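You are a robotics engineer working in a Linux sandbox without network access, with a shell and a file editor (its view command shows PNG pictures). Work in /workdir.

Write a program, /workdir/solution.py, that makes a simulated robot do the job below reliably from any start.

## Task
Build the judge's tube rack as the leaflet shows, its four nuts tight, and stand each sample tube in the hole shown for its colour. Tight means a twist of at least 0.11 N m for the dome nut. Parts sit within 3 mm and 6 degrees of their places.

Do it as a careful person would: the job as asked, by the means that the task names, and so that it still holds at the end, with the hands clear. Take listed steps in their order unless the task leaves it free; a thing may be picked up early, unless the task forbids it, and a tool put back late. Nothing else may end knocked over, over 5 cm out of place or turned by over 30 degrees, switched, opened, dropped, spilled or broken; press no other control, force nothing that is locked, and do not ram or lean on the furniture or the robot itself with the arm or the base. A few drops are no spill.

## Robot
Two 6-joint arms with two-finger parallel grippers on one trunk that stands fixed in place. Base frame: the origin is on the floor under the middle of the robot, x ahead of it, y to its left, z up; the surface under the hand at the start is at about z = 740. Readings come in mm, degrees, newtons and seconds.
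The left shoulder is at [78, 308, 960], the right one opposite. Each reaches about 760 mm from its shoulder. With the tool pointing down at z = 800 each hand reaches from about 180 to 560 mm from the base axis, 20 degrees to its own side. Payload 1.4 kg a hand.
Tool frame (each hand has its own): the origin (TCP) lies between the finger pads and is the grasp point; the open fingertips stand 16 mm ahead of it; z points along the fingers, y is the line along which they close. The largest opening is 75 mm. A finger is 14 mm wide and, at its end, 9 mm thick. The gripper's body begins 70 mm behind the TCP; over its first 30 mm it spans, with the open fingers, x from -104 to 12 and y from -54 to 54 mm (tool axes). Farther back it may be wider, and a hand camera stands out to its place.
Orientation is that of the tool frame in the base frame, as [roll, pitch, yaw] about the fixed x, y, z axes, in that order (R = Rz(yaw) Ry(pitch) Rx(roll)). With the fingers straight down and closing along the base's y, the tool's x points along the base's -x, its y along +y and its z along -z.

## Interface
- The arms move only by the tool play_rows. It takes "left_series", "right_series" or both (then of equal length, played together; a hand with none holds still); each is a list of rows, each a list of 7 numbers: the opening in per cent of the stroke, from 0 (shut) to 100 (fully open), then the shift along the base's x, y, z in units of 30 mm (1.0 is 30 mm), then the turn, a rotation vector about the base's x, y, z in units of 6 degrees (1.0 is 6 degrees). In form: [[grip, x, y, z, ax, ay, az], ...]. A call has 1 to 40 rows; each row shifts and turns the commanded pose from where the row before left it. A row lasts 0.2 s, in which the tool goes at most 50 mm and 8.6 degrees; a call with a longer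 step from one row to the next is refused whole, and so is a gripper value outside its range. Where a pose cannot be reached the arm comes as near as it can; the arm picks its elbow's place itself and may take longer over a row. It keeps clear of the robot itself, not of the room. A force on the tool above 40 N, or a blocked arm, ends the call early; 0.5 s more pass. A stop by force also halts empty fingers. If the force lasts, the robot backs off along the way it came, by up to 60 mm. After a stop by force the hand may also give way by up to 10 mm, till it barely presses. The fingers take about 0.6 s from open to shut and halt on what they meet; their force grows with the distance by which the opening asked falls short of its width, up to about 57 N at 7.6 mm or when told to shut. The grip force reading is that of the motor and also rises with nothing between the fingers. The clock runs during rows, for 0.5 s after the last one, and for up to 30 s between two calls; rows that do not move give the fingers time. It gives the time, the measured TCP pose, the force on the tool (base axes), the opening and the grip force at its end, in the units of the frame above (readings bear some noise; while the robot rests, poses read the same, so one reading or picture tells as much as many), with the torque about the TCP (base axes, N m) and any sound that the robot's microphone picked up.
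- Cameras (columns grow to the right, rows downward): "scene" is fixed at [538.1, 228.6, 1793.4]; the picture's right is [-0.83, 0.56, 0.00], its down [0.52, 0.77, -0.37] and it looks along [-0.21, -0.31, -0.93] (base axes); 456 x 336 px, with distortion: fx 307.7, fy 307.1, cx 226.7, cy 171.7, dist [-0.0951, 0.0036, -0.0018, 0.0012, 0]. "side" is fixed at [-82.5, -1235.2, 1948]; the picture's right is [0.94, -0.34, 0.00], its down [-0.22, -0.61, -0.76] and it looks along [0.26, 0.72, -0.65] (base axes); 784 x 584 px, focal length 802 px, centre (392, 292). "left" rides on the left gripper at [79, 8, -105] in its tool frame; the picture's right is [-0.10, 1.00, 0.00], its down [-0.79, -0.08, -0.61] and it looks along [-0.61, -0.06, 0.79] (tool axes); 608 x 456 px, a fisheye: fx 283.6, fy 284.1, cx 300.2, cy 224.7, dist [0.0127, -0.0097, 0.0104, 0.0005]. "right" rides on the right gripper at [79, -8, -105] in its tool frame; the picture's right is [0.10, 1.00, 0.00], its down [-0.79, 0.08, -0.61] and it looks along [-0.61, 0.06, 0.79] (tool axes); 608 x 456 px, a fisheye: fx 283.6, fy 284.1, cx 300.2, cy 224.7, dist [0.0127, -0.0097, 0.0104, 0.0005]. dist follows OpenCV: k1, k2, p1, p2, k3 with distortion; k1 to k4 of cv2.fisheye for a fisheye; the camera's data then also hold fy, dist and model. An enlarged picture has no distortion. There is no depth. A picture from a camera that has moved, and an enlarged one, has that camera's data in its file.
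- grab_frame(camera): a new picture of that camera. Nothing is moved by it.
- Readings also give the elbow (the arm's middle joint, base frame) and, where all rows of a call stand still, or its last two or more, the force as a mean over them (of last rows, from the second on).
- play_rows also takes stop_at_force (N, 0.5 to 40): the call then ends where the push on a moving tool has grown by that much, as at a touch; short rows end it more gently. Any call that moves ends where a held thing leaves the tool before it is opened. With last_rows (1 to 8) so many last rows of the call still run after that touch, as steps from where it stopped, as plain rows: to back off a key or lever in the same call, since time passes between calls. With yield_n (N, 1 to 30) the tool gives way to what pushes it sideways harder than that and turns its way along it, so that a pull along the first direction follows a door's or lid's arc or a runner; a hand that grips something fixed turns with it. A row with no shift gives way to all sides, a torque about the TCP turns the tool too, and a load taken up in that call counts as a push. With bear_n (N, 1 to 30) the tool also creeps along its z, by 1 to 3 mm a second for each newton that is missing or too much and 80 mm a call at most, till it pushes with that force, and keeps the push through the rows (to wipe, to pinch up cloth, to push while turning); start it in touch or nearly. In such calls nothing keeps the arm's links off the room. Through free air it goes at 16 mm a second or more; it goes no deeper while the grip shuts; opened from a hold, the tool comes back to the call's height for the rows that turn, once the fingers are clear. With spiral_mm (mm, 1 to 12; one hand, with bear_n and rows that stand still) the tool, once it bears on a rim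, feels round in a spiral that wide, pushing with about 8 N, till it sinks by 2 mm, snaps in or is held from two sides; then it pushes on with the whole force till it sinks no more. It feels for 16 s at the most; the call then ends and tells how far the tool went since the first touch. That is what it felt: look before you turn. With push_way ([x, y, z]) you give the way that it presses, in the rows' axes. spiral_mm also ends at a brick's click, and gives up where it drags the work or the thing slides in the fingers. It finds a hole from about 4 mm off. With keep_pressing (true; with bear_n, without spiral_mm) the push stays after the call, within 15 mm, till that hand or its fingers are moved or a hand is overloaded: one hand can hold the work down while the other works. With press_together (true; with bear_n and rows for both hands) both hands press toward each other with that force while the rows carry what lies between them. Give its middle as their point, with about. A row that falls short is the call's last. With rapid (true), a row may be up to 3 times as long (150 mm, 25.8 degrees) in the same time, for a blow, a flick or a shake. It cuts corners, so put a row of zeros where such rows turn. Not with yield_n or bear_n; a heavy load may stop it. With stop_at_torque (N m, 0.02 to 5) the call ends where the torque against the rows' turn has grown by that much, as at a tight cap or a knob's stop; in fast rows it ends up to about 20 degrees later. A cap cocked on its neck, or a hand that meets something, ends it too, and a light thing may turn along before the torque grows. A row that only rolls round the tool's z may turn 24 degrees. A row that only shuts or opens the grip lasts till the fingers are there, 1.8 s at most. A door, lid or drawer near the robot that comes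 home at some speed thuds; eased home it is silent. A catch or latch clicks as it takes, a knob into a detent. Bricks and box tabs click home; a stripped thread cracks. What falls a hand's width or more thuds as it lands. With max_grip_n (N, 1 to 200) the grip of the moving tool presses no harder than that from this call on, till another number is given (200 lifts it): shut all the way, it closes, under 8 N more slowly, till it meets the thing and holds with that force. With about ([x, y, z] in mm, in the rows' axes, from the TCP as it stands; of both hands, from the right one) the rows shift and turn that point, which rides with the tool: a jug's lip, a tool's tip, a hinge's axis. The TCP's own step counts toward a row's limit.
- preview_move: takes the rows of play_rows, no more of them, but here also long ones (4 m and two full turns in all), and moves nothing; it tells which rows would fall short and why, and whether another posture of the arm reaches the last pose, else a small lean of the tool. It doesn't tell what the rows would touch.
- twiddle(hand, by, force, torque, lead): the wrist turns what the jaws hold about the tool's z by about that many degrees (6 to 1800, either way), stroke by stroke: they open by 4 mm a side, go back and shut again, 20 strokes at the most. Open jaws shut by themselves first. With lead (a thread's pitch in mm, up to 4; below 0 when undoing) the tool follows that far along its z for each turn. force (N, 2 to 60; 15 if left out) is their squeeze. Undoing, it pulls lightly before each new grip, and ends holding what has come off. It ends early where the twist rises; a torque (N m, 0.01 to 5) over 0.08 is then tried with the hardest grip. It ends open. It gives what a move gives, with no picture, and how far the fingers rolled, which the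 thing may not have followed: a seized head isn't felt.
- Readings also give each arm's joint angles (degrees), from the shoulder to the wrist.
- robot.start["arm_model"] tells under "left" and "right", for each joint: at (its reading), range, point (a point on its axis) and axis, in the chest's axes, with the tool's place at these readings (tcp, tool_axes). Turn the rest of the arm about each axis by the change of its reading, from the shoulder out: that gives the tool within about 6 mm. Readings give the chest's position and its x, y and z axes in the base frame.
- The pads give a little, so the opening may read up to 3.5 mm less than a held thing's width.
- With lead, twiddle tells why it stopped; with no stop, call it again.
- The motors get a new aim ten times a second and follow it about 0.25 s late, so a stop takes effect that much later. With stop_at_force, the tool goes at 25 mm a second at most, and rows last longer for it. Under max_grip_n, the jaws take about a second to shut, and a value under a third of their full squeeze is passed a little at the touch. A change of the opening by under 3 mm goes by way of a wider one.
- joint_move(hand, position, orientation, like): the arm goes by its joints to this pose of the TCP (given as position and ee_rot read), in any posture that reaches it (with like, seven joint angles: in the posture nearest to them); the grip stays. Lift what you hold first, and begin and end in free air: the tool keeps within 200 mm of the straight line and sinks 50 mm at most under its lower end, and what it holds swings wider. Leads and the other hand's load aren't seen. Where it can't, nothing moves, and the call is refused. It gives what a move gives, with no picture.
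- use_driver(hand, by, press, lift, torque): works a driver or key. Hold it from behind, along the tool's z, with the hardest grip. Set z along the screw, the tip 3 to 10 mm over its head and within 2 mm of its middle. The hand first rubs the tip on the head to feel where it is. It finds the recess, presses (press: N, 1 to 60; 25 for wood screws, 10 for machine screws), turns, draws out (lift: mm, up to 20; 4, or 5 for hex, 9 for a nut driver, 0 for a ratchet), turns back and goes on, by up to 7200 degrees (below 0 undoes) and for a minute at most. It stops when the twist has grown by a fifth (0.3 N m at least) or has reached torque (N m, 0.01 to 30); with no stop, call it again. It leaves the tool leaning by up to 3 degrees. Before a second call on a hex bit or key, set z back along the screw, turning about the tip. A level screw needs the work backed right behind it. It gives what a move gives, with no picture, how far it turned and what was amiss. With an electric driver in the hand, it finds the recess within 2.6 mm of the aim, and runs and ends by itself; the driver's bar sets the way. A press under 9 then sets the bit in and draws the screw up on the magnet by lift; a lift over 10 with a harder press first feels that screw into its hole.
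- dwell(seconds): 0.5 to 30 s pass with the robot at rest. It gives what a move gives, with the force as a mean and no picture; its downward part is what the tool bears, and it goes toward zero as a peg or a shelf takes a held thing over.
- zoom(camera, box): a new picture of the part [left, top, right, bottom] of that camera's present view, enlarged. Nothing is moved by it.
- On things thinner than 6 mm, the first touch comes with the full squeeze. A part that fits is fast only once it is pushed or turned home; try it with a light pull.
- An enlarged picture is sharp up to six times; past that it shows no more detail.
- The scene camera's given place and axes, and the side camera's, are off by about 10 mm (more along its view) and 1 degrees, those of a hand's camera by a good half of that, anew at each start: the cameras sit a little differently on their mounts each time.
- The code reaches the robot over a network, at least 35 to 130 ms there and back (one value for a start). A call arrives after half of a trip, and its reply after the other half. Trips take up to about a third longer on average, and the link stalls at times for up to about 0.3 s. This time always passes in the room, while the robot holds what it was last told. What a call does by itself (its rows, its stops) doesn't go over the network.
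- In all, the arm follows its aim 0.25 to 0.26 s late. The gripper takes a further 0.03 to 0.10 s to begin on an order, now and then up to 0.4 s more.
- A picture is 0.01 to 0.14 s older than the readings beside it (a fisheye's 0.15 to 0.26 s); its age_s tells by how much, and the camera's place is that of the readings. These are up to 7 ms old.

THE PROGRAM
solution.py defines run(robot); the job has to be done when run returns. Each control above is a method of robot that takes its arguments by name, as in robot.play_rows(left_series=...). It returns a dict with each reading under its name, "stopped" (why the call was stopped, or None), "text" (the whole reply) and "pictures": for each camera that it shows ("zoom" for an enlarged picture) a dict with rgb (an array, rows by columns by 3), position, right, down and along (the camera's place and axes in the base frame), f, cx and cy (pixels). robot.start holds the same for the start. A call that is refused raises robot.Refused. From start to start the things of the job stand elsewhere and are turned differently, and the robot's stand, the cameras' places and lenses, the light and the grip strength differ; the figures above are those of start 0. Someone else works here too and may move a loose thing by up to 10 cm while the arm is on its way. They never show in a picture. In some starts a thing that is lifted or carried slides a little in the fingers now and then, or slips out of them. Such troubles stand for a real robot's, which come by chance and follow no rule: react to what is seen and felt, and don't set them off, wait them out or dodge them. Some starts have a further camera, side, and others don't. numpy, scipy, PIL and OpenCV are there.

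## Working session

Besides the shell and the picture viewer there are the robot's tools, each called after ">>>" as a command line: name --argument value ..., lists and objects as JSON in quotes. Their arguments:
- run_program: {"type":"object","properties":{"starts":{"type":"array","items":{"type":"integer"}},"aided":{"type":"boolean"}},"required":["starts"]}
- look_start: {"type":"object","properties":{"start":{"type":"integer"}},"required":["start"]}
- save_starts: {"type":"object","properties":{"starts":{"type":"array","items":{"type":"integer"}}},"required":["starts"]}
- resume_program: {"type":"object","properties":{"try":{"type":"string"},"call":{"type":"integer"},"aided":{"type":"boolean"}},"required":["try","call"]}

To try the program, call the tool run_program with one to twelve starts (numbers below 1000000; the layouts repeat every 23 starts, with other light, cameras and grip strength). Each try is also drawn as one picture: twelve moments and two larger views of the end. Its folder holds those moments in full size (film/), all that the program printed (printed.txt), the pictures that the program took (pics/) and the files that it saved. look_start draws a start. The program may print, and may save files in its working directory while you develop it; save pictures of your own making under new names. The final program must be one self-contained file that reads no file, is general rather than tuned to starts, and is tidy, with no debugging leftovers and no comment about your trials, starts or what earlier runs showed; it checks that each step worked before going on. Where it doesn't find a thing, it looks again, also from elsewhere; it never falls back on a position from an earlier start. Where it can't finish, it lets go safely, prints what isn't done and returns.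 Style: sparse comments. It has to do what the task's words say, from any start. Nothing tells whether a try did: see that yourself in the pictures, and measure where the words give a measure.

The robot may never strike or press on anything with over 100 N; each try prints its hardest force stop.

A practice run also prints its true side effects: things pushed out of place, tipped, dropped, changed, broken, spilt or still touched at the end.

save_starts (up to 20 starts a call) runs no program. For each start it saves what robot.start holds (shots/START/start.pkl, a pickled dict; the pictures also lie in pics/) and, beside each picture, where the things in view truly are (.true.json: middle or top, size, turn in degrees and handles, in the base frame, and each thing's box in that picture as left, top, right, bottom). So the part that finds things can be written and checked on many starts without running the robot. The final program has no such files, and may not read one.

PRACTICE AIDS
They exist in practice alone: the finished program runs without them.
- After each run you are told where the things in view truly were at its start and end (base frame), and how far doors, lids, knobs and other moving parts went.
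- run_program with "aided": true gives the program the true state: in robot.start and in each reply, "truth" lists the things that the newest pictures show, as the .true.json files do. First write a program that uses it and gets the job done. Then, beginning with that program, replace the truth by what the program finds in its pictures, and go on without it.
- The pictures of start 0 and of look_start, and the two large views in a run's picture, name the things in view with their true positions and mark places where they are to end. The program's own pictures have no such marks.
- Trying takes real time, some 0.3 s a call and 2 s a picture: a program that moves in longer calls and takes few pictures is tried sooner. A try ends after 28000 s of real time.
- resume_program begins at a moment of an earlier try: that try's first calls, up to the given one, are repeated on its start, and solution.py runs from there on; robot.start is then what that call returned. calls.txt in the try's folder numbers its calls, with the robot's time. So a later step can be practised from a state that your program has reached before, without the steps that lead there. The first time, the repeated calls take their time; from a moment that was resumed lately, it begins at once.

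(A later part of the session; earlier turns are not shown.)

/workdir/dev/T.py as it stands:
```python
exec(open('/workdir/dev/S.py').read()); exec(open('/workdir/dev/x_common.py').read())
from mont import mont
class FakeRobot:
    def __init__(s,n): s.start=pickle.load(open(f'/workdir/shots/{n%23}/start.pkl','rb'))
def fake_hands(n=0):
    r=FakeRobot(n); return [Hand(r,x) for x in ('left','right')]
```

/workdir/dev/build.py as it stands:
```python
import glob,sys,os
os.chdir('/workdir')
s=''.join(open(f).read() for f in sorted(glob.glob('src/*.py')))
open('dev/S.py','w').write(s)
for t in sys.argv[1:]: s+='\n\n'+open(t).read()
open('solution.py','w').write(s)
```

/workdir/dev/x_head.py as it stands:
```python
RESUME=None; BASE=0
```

```bash
cd /workdir; cat src/j_job.py; cat dev/x_run.py; cat dev/go.py
```

```text
# ---------------------------------------------------------------- the job

NAMES = {"short": "short spacers", "long": "long spacers", "plate": "plates", "nut": "tight nuts", "tube": "tubes"}


class Job(Worker):
    def __init__(self, robot):
        super().__init__(robot)
        self.robot = robot
        self.stale, self.sited, self.troubled = True, False, False

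    def wanted_pairs(self):
        """The loose things that could go onto the rack next, each with its seat."""
        kind, seats = self.scene.rack.open_seats()
        things = sorted((thing for thing in self.scene.loose if thing.kind == kind), key=lambda thing: thing.place[0])
        return [(thing, seat) for seat in seats for thing in things if kind != "tube" or thing.colour == self.scene.colour_for(seat)]

    def inspect(self, part):
        """Looks closely at a small part of doubtful kind, or at something that may be one."""
        scene = self.scene
        scene.leads = [lead for lead in scene.leads if lead is not part]
        try:
            self.examine(self.view(part.middle), part)
        except Lost:
            return scene.dismiss(part)
        taken = [other.middle for other in scene.loose] + list(apply(scene.rack.pose, RODS))
        if norm((taken - part.middle)[:, :2], axis=1).min() > 7:
            scene.loose.append(part)

    def search_for(self, kind):
        """Looks for a part that is needed among those that were taken for another kind."""
        scene = self.scene
        doubtful = [thing for thing in scene.loose if thing.kind in SMALL and not thing.examined]
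        doubtful.sort(key=lambda thing: (scene.lacking(thing.kind) >= 0, thing.score))
        if kind not in SMALL or not doubtful + scene.leads:
            raise Lost(f"no {kind} is to be had")
        self.inspect((doubtful + scene.leads)[0])

    def move(self, plan):
        if plan.thing.mishaps > 3 and plan.thing is not self.scene.rack:
            self.scene.dismiss(plan.thing)
            raise Lost(f"a {plan.thing.kind} cannot be picked up")
        picked = self.pick(plan)
        if picked and plan.goal.on_rack:
            self.thread_on(plan.goal, plan.end)
        elif picked:
            self.set_down(plan.end.pose, plan.end.drop, plan.end.opening)
        return picked

    def look_over(self):
        self.survey()
        scene = self.scene
        if not (scene.rack and scene.rack.examined and scene.colours):
            raise Lost("the base or the leaflet is not to be seen")
        self.stale = False

    def advance(self):
        """Does the next thing that is to be done. Returns False if nothing is left."""
        scene, rack = self.scene, self.scene.rack
        unsure = [part for part in rack.parts if not part.examined] if rack and rack.examined else []
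        if unsure:
            self.confirm(unsure[0])
        elif self.stale:
            self.look_over()
        elif not all(hand.grounded for hand in self.hands):
            self.feel_table(next(hand for hand in self.hands if not hand.grounded))
        elif scene.lacking(*SMALL) > 0 and scene.leads:
            self.inspect(scene.leads[0])
        elif not self.sited:
            plan = plan_site(scene, self.hands)
            self.sited = not plan.hand or rack.mishaps > 3 or self.move(plan)
        elif any(part.kind == "nut" and not part.tight for part in rack.parts):
            self.screw_down(next(part for part in rack.parts if part.kind == "nut" and not part.tight))
        elif not rack.open_seats()[1]:
            return False
        else:
            kind = rack.open_seats()[0]
            plan = plan_part(scene, self.hands, self.wanted_pairs()) if kind != "tube" or scene.colours_agree() else Plan()
            self.move(plan) if plan.hand else self.search_for(kind)
        return True

    def put_aside(self):
        """Sets the held thing down: a small part on a free spot if one can be reached, all else where it came from."""
        thing, taken = self.thing, self.taken
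        for spot in free_spots(self.scene, self.hands, thing) if thing.kind in SMALL else ():
            end = Goal(self.scene, thing, spot).stance(self.hand, inv(self.held), self.gripped + 1, taken.hold.rough and thing.lying)
            if end.pose is not None:
                return self.set_down(end.pose, end.drop, end.opening)
        self.set_down(taken.pick.pose, 1.5, taken.pick.opening)

    def recover(self):
        """Frees the hand after a step that went wrong, and makes it prefer other postures."""
        hand = self.hand
        if hand and not hand.parked:
            hand.shunned.append((hand.q, 1.0))
            if not self.thing and hand.grip == 0:
                hand.fingers(hand.opening + 9)
            self.rise(hand, 20)
        if self.thing:
            self.put_aside()
        self.troubled = False

    def progress(self):
        return sum(part.examined + part.tight for part in self.scene.rack.parts) if self.scene.rack else 0

    def work(self):
        """Goes on till all is done, or till setbacks pile up without progress."""
        setbacks, most = [], 0
        while setbacks.count(most) < 10 and len(setbacks) < 40:
            try:
                if self.troubled:
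                    self.recover()
                elif not self.advance():
                    break
            except (Trouble, self.robot.Refused) as trouble:
                print("Setback:", trouble)
                self.troubled, self.stale = True, self.stale or isinstance(trouble, Lost)
                setbacks.append(most)
            most = max(most, self.progress())

    def finish(self):
        """Leaves both hands empty and clear, and tells what is not done."""
        if self.troubled:
            with contextlib.suppress(Trouble):
                self.recover()
        if self.thing:
            height = apply(self.hand.tool, self.load)[:, 2].min() - TABLE
            with contextlib.suppress(Trouble):
                self.hand.glide(shifted(self.hand.tool, -EZ * height), stop_at_force=12)
            self.let_go(self.taken.pick.opening)
        for hand in self.hands:
            with contextlib.suppress(Trouble):
                self.park(hand)
        parts = self.scene.rack.parts if self.scene.rack else []
        for kind, name in NAMES.items():
            done = sum(part.kind == kind and part.examined and (part.tight or kind != "nut") for part in parts)
            if done < COUNTS[kind]:
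                print(f"Not done: {COUNTS[kind] - done} of the {name}")


def run(robot):
    job = Job(robot)
    job.work()
    job.finish()
LIMIT, TROUBLES, SURVEYS, SHORT = 65, 10, 4, True
class _Robot:
    def __init__(s, r): s._r, s.start, s.Refused, s.n = r, r.start, r.Refused, 0; s.seen = {}
    def __getattr__(s, k):
        f = getattr(s._r, k)
        def call(**a):
            s.n += 1; r = f(**a)
            if 'time' in r: _now[0] = r['time']
            if k == 'play_rows':
                for l in r['text'].split('\n'):
                    if 'sound' in l or 'heard' in l or 'out of reach' in l: log('TEXT', l[:200])
            if r.get('truth') and 'pictures' in r and k != 'play_rows':
                pickle.dump((_now[0], r['truth']), open('truth.pkl', 'ab'))
            return r
        return call
def _lean(M): return np.degrees(np.arccos(-M[2, 2]))
_move, _advance, _recover, _take_in = Job.move, Job.advance, Job.recover, Job.take_in
def _mv(self, p):
    log('PLAN', p.thing.kind, p.thing.colour or '', 'lying' * bool(p.thing.lying), p.thing.place.round(), p.hand.name, 'lean %.0f' % _lean(p.hold.tool), 'rough' * p.hold.rough, 'cost %.1f' % p.cost, '->', 'rack' * p.goal.on_rack, p.goal.local[:3, 3].round(), 'drop', p.end.drop)
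    return _move(self, p)
_k = [0]
_t0 = time.time(); _troubles = [0]
class _Quit(BaseException): pass
def _limit(self):
    if time.time() - _t0 > LIMIT * 60 or _troubles[0] > TROUBLES or self.surveys > SURVEYS: raise _Quit()
def _adv(self):
    _k[0] += 1; checkpoint(self, 'c%d' % _k[0]); log('STEP', _k[0], 'calls', _robot[0].n, 'parts', len(self.scene.rack.parts) if self.scene.rack else None, 'wall %.0f' % (time.time() - _t0))
    _limit(self)
    return _advance(self)
def _rec(self):
    _limit(self); return _recover(self)
_print = print
def print(*a, **k):
    if a and a[0] == 'Setback:':
        t = a[1]; _troubles[0] += 1
        log('TROUBLE', type(t).__name__, t, '@', '>'.join(f.name for f in traceback.extract_tb(t.__traceback__) if f.name[0] != '_'))
    _print(*a, **k)
_lower = ArmModel.lower
def _lw(self, by): log('LOWER %.1f' % by); _lower(self, by)
ArmModel.lower = _lw
def _ti(self, pics):
    _take_in(self, pics); sc = self.scene
    log('SURVEY', [p.number for p in pics[:1] if hasattr(p, 'number')], sc.rack and (sc.rack.examined, sc.rack.place.round(), round(yaw_of(sc.rack.pose) / DEG)), sc.colours, ' '.join('%s%.0f(%.0f,%.0f)' % (t.kind[0], 100 * t.score, *t.place[:2]) for t in sc.loose), '|', ' '.join('%s%.0f(%.0f,%.0f)' % (t.kind[0], 100 * t.score, *t.place[:2]) for t in sc.leads))
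Job.move, Job.advance, Job.recover, Job.take_in = _mv, _adv, _rec, _ti
def run(robot):
    robot = _robot[0] = _Robot(robot)
    if RESUME == 'survey': job = from_survey(robot, Job, START); job.stale = False
    elif RESUME: job = restore(robot, RESUME); upgrade(job, robot)
    else: job = Job(robot)
    if SHORT and START % 2: STEPS[4] = ('nut', RODS[1:3] + EZ * 60)
    try: job.work(); job.finish()
    except _Quit: log('QUIT'); print('quit')
    except Exception: log('CRASH', traceback.format_exc()); print('crash')
    log('END calls', robot.n, 'cpu %.0f' % time.process_time(), 'wall %.0f' % (time.time() - _t0))
def upgrade(job, robot):
    job.__class__ = Job; fresh = Job(robot); fresh.stale = False; fresh.sited = True
    for o, f in [(job, fresh), (job.scene, fresh.scene)] + list(zip(job.hands, fresh.hands)) + [(t, Thing('short', np.eye(4))) for t in job.scene.loose + job.scene.leads + ([job.scene.rack] + job.scene.rack.parts if job.scene.rack else [])]:
        for k, v in f.__dict__.items(): o.__dict__.setdefault(k, v)
    if job.scene.table is None: job.scene.table = getattr(job.scene, 'area', None)
"""go.py [survey | RUN STEP]: builds the logging solution; prints the call to resume from."""
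import sys,os,re,subprocess
os.chdir('/workdir'); a=sys.argv[1:]; res=None
if a==['survey']: res='survey'
elif a:
    res=f'/workdir/runs/{a[0]}/c{a[1]}.pkl'; log=open(f'runs/{a[0]}/log.txt').read()
    m=re.search(rf'STEP {a[1]} calls (\d+)',log)
    if m:
        base=re.search(r'BASE = (\d+)',open(f'runs/{a[0]}/solution.py').read()); call=int(base.group(1))+int(m.group(1))
    else: call=int(a[2])
    print('resume',a[0],'call',call)
open('dev/x_head.py','w').write(f'RESUME = {res!r}\nBASE = {call if len(a)>1 else 60 if a else 0}\n')
subprocess.run('python3 dev/build.py dev/x_head.py dev/x_common.py dev/x_dev.py dev/x_run.py',shell=True)
```

```bash
cd /workdir/dev; cat t_plan.py; (python3 t_plan.py 46 47 48 50 51 53 > o1.txt 2>&1 &) ; (python3 t_plan.py 55 58 59 61 63 68 > o2.txt 2>&1 &); sleep 1; cat ../src/i_work.py
```

```text
from T import *
import sys
def scene(n):
    sc,scaled=pickle.load(open(f'scene{n}.pkl','rb')); hands=fake_hands()
    for h,s in zip(hands,scaled): h.model.set(s)
    return sc,hands
def lean(M): return np.degrees(np.arccos(-M[2,2]))
def simulate(n,sc,hands):
    t0=time.time(); job=Job(FakeRobot(0)); job.scene=sc; job.hands=hands
    out='%d (%.0f,%.0f) c%.1f'%(n,*sc.rack.place[:2],site_costs(hands,sc.relief(sc.rack),sc.rack.pose[None])[0][0])
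    p=plan_site(sc,hands)
    if p.hand: sc.rack.pose=p.goal.pose; out+=' -> (%.0f,%.0f,%.0f) %s c%.1f'%(*sc.rack.place[:2],yaw_of(sc.rack.pose)/DEG,p.hand.name[0],p.cost)
    out+=' t%.0f'%(time.time()-t0); last=None
    while sc.rack.open_seats()[1]:
        kind,seats=sc.rack.open_seats()
        if kind!=last: out+=' '+kind+':'; last=kind
        pairs=job.wanted_pairs()
        if not pairs: out+=' -'; sc.rack.parts.append(Thing(kind,frame(seats[0]))); continue
        p=plan_part(sc,hands,pairs)
        if not p.hand:
            t=pairs[0][0]; out+=' X(%.0f,%.0f)'%tuple(t.place[:2]); sc.loose.remove(t); sc.rack.parts.append(Thing(kind,frame(seats[0]))); continue
        out+=' %s%.0f/%.0f'%(p.hand.name[0],lean(p.hold.tool),p.cost)
        if p.goal.on_rack:
            sc.loose.remove(p.thing); part=Thing(kind,p.goal.local); sc.rack.parts.append(part)
            if kind=='nut':
                h,a,b=plan_strokes(sc,hands,part); out+='[%s%.0f]'%(h.name[0] if h else 'X',(a-b)/DEG)
        else: out+='>'; p.thing.pose=p.end.pose; k=out.count(">")
        if out.count(">")>9: break
    print(out,'t%.0f'%(time.time()-t0),flush=True)
if __name__=='__main__':
  for n in map(int,sys.argv[1:]): simulate(n,*scene(n))


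# ---------------------------------------------------------------- looking round

VIEWS = {  # x, y, z, heading, lean, roll
    "left": [(340, 140, 950, 50, -15, 20), (270, 160, 960, -15, 25, -20), (250, -50, 925, 0, 25, -5),
             (470, -90, 955, 0, 35, -30), (530, 50, 930, 10, 30, 15), (460, 80, 985, -60, 25, 0),
             (500, 180, 945, -35, 50, 30), (550, 70, 940, -60, 40, 35), (390, 320, 965, -90, -20, 25),
             (530, 440, 955, -30, 20, 15), (490, 430, 925, -45, 40, 5), (330, 460, 965, -65, 5, 15),
             (320, 460, 960, -35, 25, 30), (230, 460, 945, -20, 40, -5)],
    "right": [(470, -330, 935, 65, 35, 25), (360, -470, 950, 30, 50, -15), (440, -470, 930, 65, 15, -5),
              (470, -310, 930, 85, -20, -30), (420, -190, 940, 90, 25, -20), (510, -260, 940, 75, 40, -5),
              (510, -320, 1000, 55, 35, -35), (560, -140, 940, 65, 45, -30), (490, 40, 950, 25, 30, 30),
              (420, 40, 955, -10, 30, -35), (380, 30, 1020, 30, 25, 10), (360, 10, 935, 55, 45, 15),
              (260, 30, 945, -5, 30, -25), (270, -110, 935, 0, 30, 15)]}


def parking(hand):
    return frame((270, 470 * hand.side, 990), facing(hand.side * 30 * DEG))


def look_round(hand, offset):
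    pictures = []
    for view in VIEWS[hand.name]:
        with contextlib.suppress(Trouble):
            hand.swing([hand.joints(frame(view[:3] + offset, facing(*np.array(view[3:]) * DEG)))], still=3)
            pictures.append(hand.look())
    hand.swing([hand.joints(parking(hand))])
    return pictures


def locate_resting(picture, pose, outline, reach, play=1.0):
    """Fits the outline of a thing that rests on level ground, whose height is known within some play."""
    ground = frame(pose[:3, 3])
    score, moved = locate(picture, [ground], moved_outline(outline, inv(ground) @ pose), reach, (4, 4, play, 0.1, 0.1, 15), ground)
    return score, moved @ inv(ground) @ pose


def examine_part(picture, part, scene):
    """Tells from a close look what a small part is and how it rests."""
    grounds = {scene.ground(point) for point in corners(frame(part.middle), 9, 9)}
    found = []
    for lying in (part.lying, not part.lying):
        for z in grounds:
            place = picture.at_height(picture.project(np.r_[part.middle[:2], scene.ground(part.middle)]), z)
            for kind, (_, pose) in guesses([picture], place, 8.75, lying).items():
                score, pose = locate_resting(picture, pose, OUTLINES[kind], 1)
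                found.append((score + 0.06 * (kind != "short") - 0.05 * lying, kind, pose))
        score, kind, pose = best_of(found)
        if score > 0.72:
            break
    if score < 0.55:
        raise Lost("a small part is not where it was")
    part.kind, part.pose = kind, pose


def examine_tube(picture, tube):
    score, pose = locate_resting(tube.channel(picture), tube.pose, tube.outline, 8, 1.5)
    if score < 0.35:
        raise Lost("a tube is not where it was")
    tube.pose = pose


def examine_slab(picture, slab):
    """Measures anew where the rack or a loose plate is. A faint match counts only close to where it was."""
    resting = flat((*slab.place[:2], BASE_TOP if slab.kind == "base" else slab.place[2]), yaw_of(slab.pose))
    deeper = unit(slab.place - picture.pose[:3, 3])

    def search(reach, poses):
        return locate(picture, poses, slab.outline, reach, (3 * reach, 3 * reach, 3, 0.7, 0.7, reach), resting)

    found = [search(4, [shifted(resting, deeper * depth)]) for depth in (0, -4, 4, -9, 9)]
    if best_of(found)[0] < 0.68:
        found += [search(20, [shifted(resting @ flat((0, 0, 0), (a + b) * DEG), deeper * depth) for b in (-4, 0, 4)])
                  for a in (0, -12, 12) for depth in (0, -12, 12)]
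    found = [(score, pose) for score, pose in found
             if score > 0.55 or score > 0.35 and np.all(np.less(apart(pose, resting), (6, 2.5 * DEG)))]
    if not found:
        raise Lost(f"the {slab.kind} is not where it was")
    slab.pose = best_of(found)[1]


def examine_again(picture, thing, eye):
    """Settles the place of a thing that was just seen from elsewhere, which left its distance in doubt."""
    axes = frame(thing.middle, Rotation.align_vectors([unit(thing.middle - eye)], [EZ])[0].as_matrix())
    outline = moved_outline(thing.outline, inv(axes) @ thing.pose)
    score, moved = locate(thing.channel(picture), [axes], outline, 3, (1.2, 1.2, 3, 0.3, 0.3, 0.3), axes)
    if score > 0.55 and apart(moved, axes)[0] < 6:
        thing.pose = moved @ inv(axes) @ thing.pose


def examine_held(picture, thing, held):
    """Measures how a thing sits in the fingers, where it may have slid. Returns its pose in the tool's axes, or None."""
    view, deeper = thing.channel(picture), unit(held[:3, 3] - picture.hand.model.mount[:3, 3])
    spread = (2, 2, 1.5, 2, 2, 1.5) if thing.kind == "plate" else (1.5, 1.5, 1.5, 1.2, 1.2, 8)
    score, pose = best_of(locate(view, [picture.tool @ shifted(held, deeper * depth)], thing.outline, 2, spread)
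                          for depth in (0, -2, 2))
    if score < 0.65 and thing.kind != "tube":
        slid = [frame(EZ * 11, turn(EY * a * DEG)) @ frame(-EZ * 11) @ shifted(held, deeper * depth)
                for a in (0, -6, 6, -14, 14) for depth in (-5, 0, 5)]
        other, elsewhere = best_of(locate(view, [picture.tool @ trial], thing.outline, 8, spread) for trial in slid)
        if other > max(score + 0.08, 0.58):
            score, pose = other, elsewhere
    return inv(picture.tool) @ pose if score > 0.5 else None


def examine_tip(picture, tip):
    """By how much a rod's tip is off from where the rack's outline puts it."""
    score, fitted = locate(picture, [frame(tip)], tip_outline, 2.5, (1.5, 1.5, 1.5, 0.1, 0.1, 0.1), frame(tip))
    return (fitted[:3, 3] - tip) * (score > 0.5)


def examine_seat(hand, rack, part):
    """Whether a part is seen in its place on the rack, and the pose in which it is seen."""
    pose = rack.pose @ part.pose
    if part.kind == "plate":
        score, fitted = locate(mask_hand(hand.look()), [pose], part.outline, 2, (2, 2, 4, 3, 3, 1), pose)
        return score > 0.48 and abs(apply(inv(pose) @ fitted, RODS)[:, 2]).max() < 8, fitted
    picture = mask_hand(hand.zoom(apply(pose, EZ * (105 if part.kind == "tube" else SIZES[part.kind][0] / 2)), 30))
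    if part.kind == "nut":
        trials = [pose @ flat(EZ * z, a * DEG) for a in range(0, 60, 10) for z in (0.5, 2.5, 4.5)]
        score, fitted = locate(picture, trials, part.outline, 1.5, (1, 1, 1.5, 2, 2, 10))
        return score > 0.5, fitted
    score, fitted = locate(part.channel(picture), [pose], part.outline, 5 if part.kind == "tube" else 2, (2, 2, 1, 1, 1, 1), pose)
    if part.kind != "tube":
        rival, beside = vote([picture], flat(pose[:3, 3]), part.outline, 15)
        if norm(beside[:3, 3] - pose[:3, 3]) > 6.5 and locate_resting(picture, beside, part.outline, 1)[0] > score + 0.08:
            return False, beside
    return score > 0.45, fitted


# ---------------------------------------------------------------- picking and placing

def clear_above(hand, M, relief, opening, load=None, least=0):
    """The lowest pose above a given one that has room all round, or else the highest in reach."""
    found = M
    for height in range(10, 260, 10):
        cost, q = posture_cost(hand, shifted(M, EZ * height))
        if cost == np.inf:
            break
        found = shifted(M, EZ * height)
        if height >= least and clearance(hand, q, relief, opening, load, found) == MARGINS[0]:
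            break
    return found


def short_of(hand, M):
    return hand.tool[2, 3] - M[2, 3]


PECKS = [[(0, 0), (1.5, 0), (-1.5, 0), (0, 3)], [(0, 0), (0, 1.5), (0, -1.5), (3, 0), (-3, 0)], [(0, 0), (2, 2), (-2, -2), (0, 0)]]


class Spanner:
    """A hand that stands over a nut of the rack to turn it, between a first and a last heading."""
    SIXTH, HEIGHT = 60 * DEG, 4

    def __init__(self, hand, rack, nut, first, last):
        self.hand, self.rack, self.nut, self.first, self.last = hand, rack, nut, first, last
        self.heading, self.lead, self.floor = first, np.zeros(3), None

    def pose(self, heading, height=HEIGHT):
        foot = apply(self.rack.pose, self.nut.place)
        return nut_grip(foot if self.floor is None else np.r_[foot[:2], self.floor], heading, height)

    def settle(self):
        """Lowers the open fingers round the nut, and feels for the plate with them. Returns how far off it is."""
        hand = self.hand
        hand.glide(self.pose(self.heading, 25))
        hand.trim(self.pose(self.heading, 25), 1.0, 2)
        off = hand.touch(self.pose(self.heading, 0))
        self.floor = apply(self.rack.pose, self.nut.place)[2] + np.clip(off, -3, 5)
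        hand.glide(self.pose(self.heading), 10)
        return off

    def arc(self, opening, end, pace, push=0, **options):
        """Sets the fingers and swings to a heading, with the command pushed down beyond the nut."""
        hand = self.hand
        hand.grip = opening
        shares = eased(int(abs(end - self.heading) / (pace * DEG)) + 1)
        poses = [shifted(hand.as_read(hand.joints(self.pose(a))), self.lead - push * EZ)
                 for a in self.heading + (end - self.heading) * shares]
        stopped = hand.play([hand.aim] + poses, 1, rapid=pace > 8, **options)
        self.heading = end + wrap(yaw_of(hand.tool) - np.pi - end - 1.5) + 1.5 if stopped else end
        self.lead *= not stopped
        return stopped

    def shift(self, heading):
        """Takes a new grip on the flats that are next to a heading, inside the swing."""
        sixths = (heading - self.heading) / self.SIXTH
        return self.arc(NUT_GAP, self.heading + self.SIXTH * np.trunc(sixths + 0.02 * np.sign(sixths)), 18)

    def stroke(self):
        """Turns the nut on with a light grip. Returns why the arm stopped, if it did."""
        start, miss = self.heading, self.hand.tool[:3, 3] - self.pose(self.heading)[:3, 3]
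        push = 2 if 1.5 < self.nut.turns < 7.5 else 3.5
        stopped = self.arc(0, self.last, 8, push, max_grip_n=20, stop_at_torque=0.1)
        self.nut.turns += (start - self.heading) / (2 * np.pi)
        self.lead = np.clip(self.lead - miss / 2 * (not stopped), -6, 6)
        return stopped

    def twist(self, count):
        twists = [self.hand.twist]
        while len(twists) < count:
            self.hand.play([], 1)
            twists.append(self.hand.twist)
        return np.mean(twists)

    def tighten(self, idle):
        """Turns the nut with the hardest grip, leaning on the rack so that it stays. Returns whether the nut got tight."""
        tight, first = False, self.heading
        self.hand.fingers(0, 200, 3)
        while not tight and self.heading - 4 * DEG > max(self.last, first - 45 * DEG):
            if self.arc(0, self.heading - 4 * DEG, 6, 7):
                raise Trouble("the arm was stopped")
            tight = self.twist(1) - idle > 0.17 and self.twist(4) - idle > 0.2
        self.arc(0, self.heading + 1.5 * DEG, 6)
        return tight


class Worker:
    def __init__(self, robot):
        self.hands = [Hand(robot, name) for name in ("left", "right")]
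        self.scene, self.calibration = Scene(), Calibration(self.hands)
        self.surveys = 0
        self.hand = self.thing = self.held = self.gripped = self.taken = None

    @property
    def load(self):
        """Points on the held thing in the tool's axes. The heavy base is given room to sag."""
        if self.thing is None:
            return None
        return apply(self.held, box_points((-82, -50, -35), (82, 37, 0), 12) if self.thing.kind == "base" else self.thing.body)

    def carry(self, stopped=None):
        """Checks that a move ran to its end, and that what the hand held is still in it."""
        if self.thing and stopped:
            self.hand.play([], 4)
        if self.thing and self.hand.opening < self.gripped / 3:
            kind, self.thing = self.thing.kind, None
            raise Lost(f"a {kind} slipped out of the fingers")
        if stopped:
            raise Trouble("the arm was stopped")

    def above(self, hand, M, least=0):
        return clear_above(hand, M, self.scene.relief(self.thing), max(hand.grip, hand.opening), self.load, least)

    def rise(self, hand, least=0):
        self.carry(hand.glide(self.above(hand, hand.tool, least)))

    def go(self, hand, M):
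        stopped = travel(hand, M, self.scene.relief(self.thing), self.load)
        self.carry(stopped or apart(hand.tool, M)[0] > (40 if self.thing is self.scene.rack else 18))

    def park(self, hand):
        if not hand.parked:
            self.rise(hand)
            self.go(hand, parking(hand))
            hand.parked = True

    def use(self, hand):
        for other in self.hands:
            if other is not hand:
                self.park(other)
        self.hand, hand.parked = hand, False

    def survey(self):
        """Looks over the table with both hands' cameras, from a little elsewhere each time."""
        for hand in self.hands:
            if self.scene.rack:
                self.park(hand)
            hand.grip, hand.parked = STROKE, True
            hand.swing([hand.joints(parking(hand))])
        offset = turn(EZ * 2.4 * self.surveys) @ np.array([22, 0, 12]) * (self.surveys > 0)
        pictures = [picture for hand in self.hands for picture in look_round(hand, offset)]
        self.surveys += 1
        self.take_in(pictures)

    def take_in(self, pictures):
        if self.scene.rack:
            self.scene.take_in_slabs([mask_hand(picture) for picture in pictures])
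        else:
            self.calibration.begin(pictures)
            self.calibration.refine(pictures, self.scene.take_in_slabs(pictures), 10)
        if self.scene.rack:
            self.scene.take_in_rest(pictures)

    def feel_table(self, hand):
        """Touches the table with the fingertips, which tells the hand's height better than pictures do."""
        hand.grounded, M = True, plan_touch(self.scene, hand)
        if M is not None:
            self.use(hand)
            hand.grip = 20
            self.go(hand, self.above(hand, M, 30))
            self.carry(hand.glide(shifted(M, EZ * 12)))
            hand.trim(shifted(M, EZ * 12), 1.0, 2)
            off = hand.touch(M)
            self.rise(hand, 30)
            hand.model.lower(off * (-4.5 < off < 7))

    def view(self, point):
        hand, M = plan_view(self.scene, self.hands, point)
        self.use(hand)
        hand.grip = 50
        self.go(hand, M)
        hand.play([], 1)
        return hand

    def look_out(self, hand, slab, M):
        """Takes the hand to where it has a good view of a slab, near a given pose."""
        relief, opening = self.scene.relief(self.thing), max(hand.grip, hand.opening)
        self.go(hand, plan_lookout(hand, M, slab, relief, opening, self.load))
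        self.carry(hand.play([], 1))

    def picture_of(self, hand, thing):
        if thing.kind not in SIZES:
            return mask_hand(hand.look(), self.load)
        return mask_hand(hand.zoom(apply(thing.pose, EZ * 105), 30) if thing.kind == "tube" else hand.zoom(thing.middle, 38))

    def examine(self, hand, thing):
        """Measures where a thing is. Returns the place from which it was seen."""
        picture = self.picture_of(hand, thing)
        try:
            if thing.kind in SMALL:
                examine_part(picture, thing, self.scene)
            else:
                (examine_tube if thing.kind == "tube" else examine_slab)(picture, thing)
        except Lost:
            self.scene.dismiss(thing)
            raise
        thing.examined = True
        return picture.pose[:3, 3]

    def reach_for(self, plan):
        """Brings the open fingers round a thing. Returns its pose, or None if a closer look calls for another plan."""
        thing, hand, hold = plan.thing, plan.hand, plan.hold
        self.use(hand)
        hand.grip, before = plan.pick.opening, copy.copy(thing)
        over = self.above(hand, plan.pick.pose @ hold.tool, 60)
        if thing.kind == "plate":
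            self.look_out(hand, thing, over)
        else:
            self.go(hand, over)
            hand.play([], 1)
        eye = self.examine(hand, thing)
        if (thing.kind, thing.lying) != (before.kind, before.lying) or norm(thing.middle - before.middle) > 12:
            return None
        near = [pose for pose in hold.poses(thing) if apart(pose, plan.pick.pose)[1] < 32 * DEG]
        pose = best_stance(hand, hold.tool, near, self.scene.relief(thing), [hand.grip]).pose
        if pose is None:
            return None
        spin, over = inv(thing.pose) @ pose, shifted(pose @ hold.tool, over[:3, 3] - (plan.pick.pose @ hold.tool)[:3, 3])
        if apart(hand.tool, over)[0] > 20:
            self.go(hand, over)
        self.carry(hand.glide(over, still=0))
        self.carry(hand.glide(shifted(pose @ hold.tool, EZ * 22), still=3))
        examine_again(self.picture_of(hand, thing), thing, eye)
        grasp = thing.pose @ spin @ hold.tool
        hand.trim(shifted(grasp, EZ * 22), 1.0)
        self.carry(hand.onward(grasp, still=2))
        hand.trim(grasp, 1.0, 1)
        if short_of(hand, grasp) > 3.8:
            thing.mishaps += 1
            raise Trouble("the fingers met something on their way down")
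        if abs(grasp[2, 1]) > 0.1:
            hand.onward(shifted(grasp, -2 * EZ))
        return thing.pose @ spin

    def pick(self, plan):
        """Picks a thing up. Returns False if a closer look calls for another plan."""
        thing, hand, hold = plan.thing, plan.hand, plan.hold
        pose = self.reach_for(plan)
        if pose is None:
            thing.mishaps += 1
            return False
        for _ in range(3):
            self.held = inv(hand.tool) @ pose
            if not hand.fingers(0, hold.force):
                break
            hand.glide(shifted(hand.tool, EZ))
        if not max(-3.8, -hold.width / 2) < hand.opening - hold.width < 3 + 2 * hold.rough:
            hand.fingers(plan.pick.opening)
            thing.mishaps += 1
            raise Trouble(f"the fingers missed the {thing.kind}")
        if thing.kind in SIZES:
            self.held[1, 3] = inv(hold.tool)[1, 3]
        self.thing, self.gripped, self.taken = thing, hand.opening, plan
        plan.pick.pose = pose
        self.scene.loose = [other for other in self.scene.loose if other is not thing]
        self.rise(hand, 20)
        return True

    def let_go(self, opening):
        self.hand.fingers(opening)
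        thing, self.thing = self.thing, None
        return thing

    def measure_held(self, picture):
        held = examine_held(picture, self.thing, self.held)
        if held is not None:
            self.held = held
        elif self.thing.kind != "tube" and self.thing.mishaps == 0:
            self.thing.mishaps += 1
            raise Trouble(f"the {self.thing.kind} does not sit well in the fingers")

    def hover(self, goal, spin, height):
        """Brings the held thing over the rack, measuring both. Returns the pose that it is to have on its seat."""
        hand, rack, kind = self.hand, self.scene.rack, goal.kind

        def aim():
            return shifted(goal.pose @ spin @ inv(self.held), EZ * height)

        if kind == "plate":
            self.rise(hand)
            self.look_out(hand, rack, self.above(hand, aim()))
            eye = self.examine(hand, rack)
        if apart(hand.tool, aim())[0] > 25:
            self.go(hand, self.above(hand, aim()))
        for _ in range(3):
            self.carry(hand.glide(aim(), still=2))
            hand.trim(aim(), 1.5, 1)
            self.carry(hand.play([], 1))
            picture, off = mask_hand(hand.look()), np.zeros(3)
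            if kind == "plate":
                examine_again(mask_hand(copy.copy(picture), self.load), rack, eye)
            else:
                examine_slab(mask_hand(picture, self.load), rack)
                along, radius = (105, 25) if kind == "tube" else (SIZES[kind][0] / 2 - 8, SIZES[kind][0] / 2 + 18)
                picture = mask_hand(hand.zoom(apply(hand.tool @ self.held, EZ * along), radius))
            self.measure_held(picture)
            if kind in SMALL:
                off = examine_tip(mask_hand(picture, self.load), apply(rack.pose, np.r_[goal.local[:2, 3], ROD_TIP]))
            if np.all(np.less(apart(hand.tool, shifted(aim(), off)), (6, 4 * DEG))):
                break
        return shifted(goal.pose @ spin, off)

    def seek(self, goal, spin):
        """Pecks about the held thing's way in till it enters. Returns the pose that it is to have on its seat."""
        hand, kind = self.hand, goal.kind
        depth, entered, blocked = (6, -2.5, -np.inf) if kind == "nut" else (9, -5.5, -np.inf)
        for offsets in PECKS:
            centre = self.hover(goal, spin, goal.entry + 14)
            for offset in offsets:
                pose = centre @ frame(np.r_[offset, 0] * (3 if kind == "tube" else 1))
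                mouth = shifted(pose @ inv(self.held), EZ * goal.entry)
                hand.trim(shifted(mouth, EZ * 3.5), 0.7)
                self.carry(hand.onward(shifted(mouth, -EZ * depth), 5, 3))
                height, aside = short_of(hand, mouth), norm((hand.tool - mouth)[:2, 3])
                blocked = max(blocked, height)
                if kind == "tube" and height < entered:
                    return centre
                if aside < 4.5 and (height < entered or kind == "nut" and height < blocked - 2):
                    return pose
                self.carry(hand.glide(shifted(mouth, EZ * 4), 10))
        raise Trouble(f"the {kind} does not go in")

    def lower(self, seated):
        """Lowers the held thing till the tool has a pose, and shifts it a little where it sticks."""
        hand = self.hand
        for aside in (0, 1.5, -1.5):
            stopped = hand.onward(shifted(seated, (aside, aside, 0)), 10, 2)
            self.carry()
            if not stopped and short_of(hand, seated) < 6:
                return
            hand.glide(shifted(seated, EZ * (short_of(hand, seated) + 4)), 10)

    def thread_on(self, goal, end):
        """Takes the held thing over a rod or into a hole of the rack, and lets go. If it slips, it may be there all the same."""
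        hand, rack = self.hand, self.scene.rack
        part = Thing(goal.kind, goal.local)
        try:
            pose = self.seek(goal, inv(goal.pose) @ end.pose)
            if goal.kind != "nut":
                self.lower(shifted(pose @ inv(self.held), EZ * (end.drop + 1)))
            self.let_go(end.opening)
        finally:
            if self.thing is None:
                rack.parts.append(part)
        self.rise(hand, 30)
        if part.kind == "plate":
            self.look_out(hand, rack, hand.tool)
        hand.play([], 1)
        part.examined = examine_seat(hand, rack, part)[0]

    def set_down(self, pose, drop, opening):
        """Sets the held thing down in a pose."""
        hand = self.hand
        end = shifted(pose @ inv(self.held), EZ * (drop - 0.5))
        self.go(hand, self.above(hand, end, 15))
        self.carry(hand.glide(shifted(end, EZ * 12), 15, 2))
        if self.thing.kind == "base":
            self.carry(hand.glide(end, 10, 2))
        else:
            hand.trim(shifted(end, EZ * 12), 1.5, 1)
            hand.onward(end, 6, 2)
        thing = self.let_go(opening)
        thing.pose = pose
        if thing.kind != "base":
            self.scene.loose.append(thing)
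        self.rise(hand, 50)
        if thing.kind == "plate":
            self.look_out(hand, thing, hand.tool)
        hand.play([], 1)
        self.examine(hand, thing)

    def confirm(self, part):
        """Looks at a part of the rack from elsewhere, and strikes it off if it is not there."""
        rack = self.scene.rack
        hand = self.view(apply(rack.pose, part.place + EZ * (SIZES[part.kind][0] if part.kind in SIZES else 0)))
        picture, bare = mask_hand(hand.look()), copy.copy(rack)
        bare.parts = [other for other in rack.parts if other is not part]
        try:
            examine_slab(picture, rack)
        except Lost:
            rack.examined = False
            examine_slab(picture, bare)
            rack.pose, rack.examined = bare.pose, True
        part.examined = examine_seat(hand, rack, part)[0]
        if not part.examined:
            rack.parts = bare.parts
            raise Lost(f"a {part.kind} is not in its place")

    def screw_down(self, nut):
        """Turns a nut stroke by stroke till it seats, and tightens it."""
        rack = self.scene.rack
        hand, first, last = plan_strokes(self.scene, self.hands, nut)
        if hand is None:
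            raise Trouble("no hand can turn a nut")
        spanner = Spanner(hand, rack, nut, first, last)
        self.use(hand)
        hand.grip = NUT_GAP
        self.go(hand, self.above(hand, spanner.pose(first), 30))
        hand.play([], 1)
        self.examine(hand, rack)
        nut.examined, pose = examine_seat(hand, rack, nut)
        spanner.heading = first - (first - yaw_of(pose)) % spanner.SIXTH
        if spanner.settle() > 7.5:
            raise Trouble("the fingers met a nut on their way down")
        idle, stops, most = [0.03], 0, nut.turns + 9
        for count in range(1, 61):
            stops = stops + 1 if spanner.stroke() else 0
            if not 12 < hand.opening < 18:
                nut.examined = False
                raise Trouble("the fingers missed the nut")
            idle += [hand.twist] * (not stops)
            self.carry(spanner.shift(first))
            if stops or count % 5 == 0:
                self.examine(hand, rack)
            if stops and (nut.turns > 4.5 or stops > 2):
                nut.tight = spanner.tighten(np.median(idle))
                self.carry(spanner.shift(spanner.heading if nut.tight else first))
            if nut.tight or nut.turns > most:
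                break
        if not nut.tight:
            raise Trouble("a nut does not seat")
        nut.examined = True
        self.rise(hand, 30)
        hand.play([], 1)
        self.examine(hand, rack)
```

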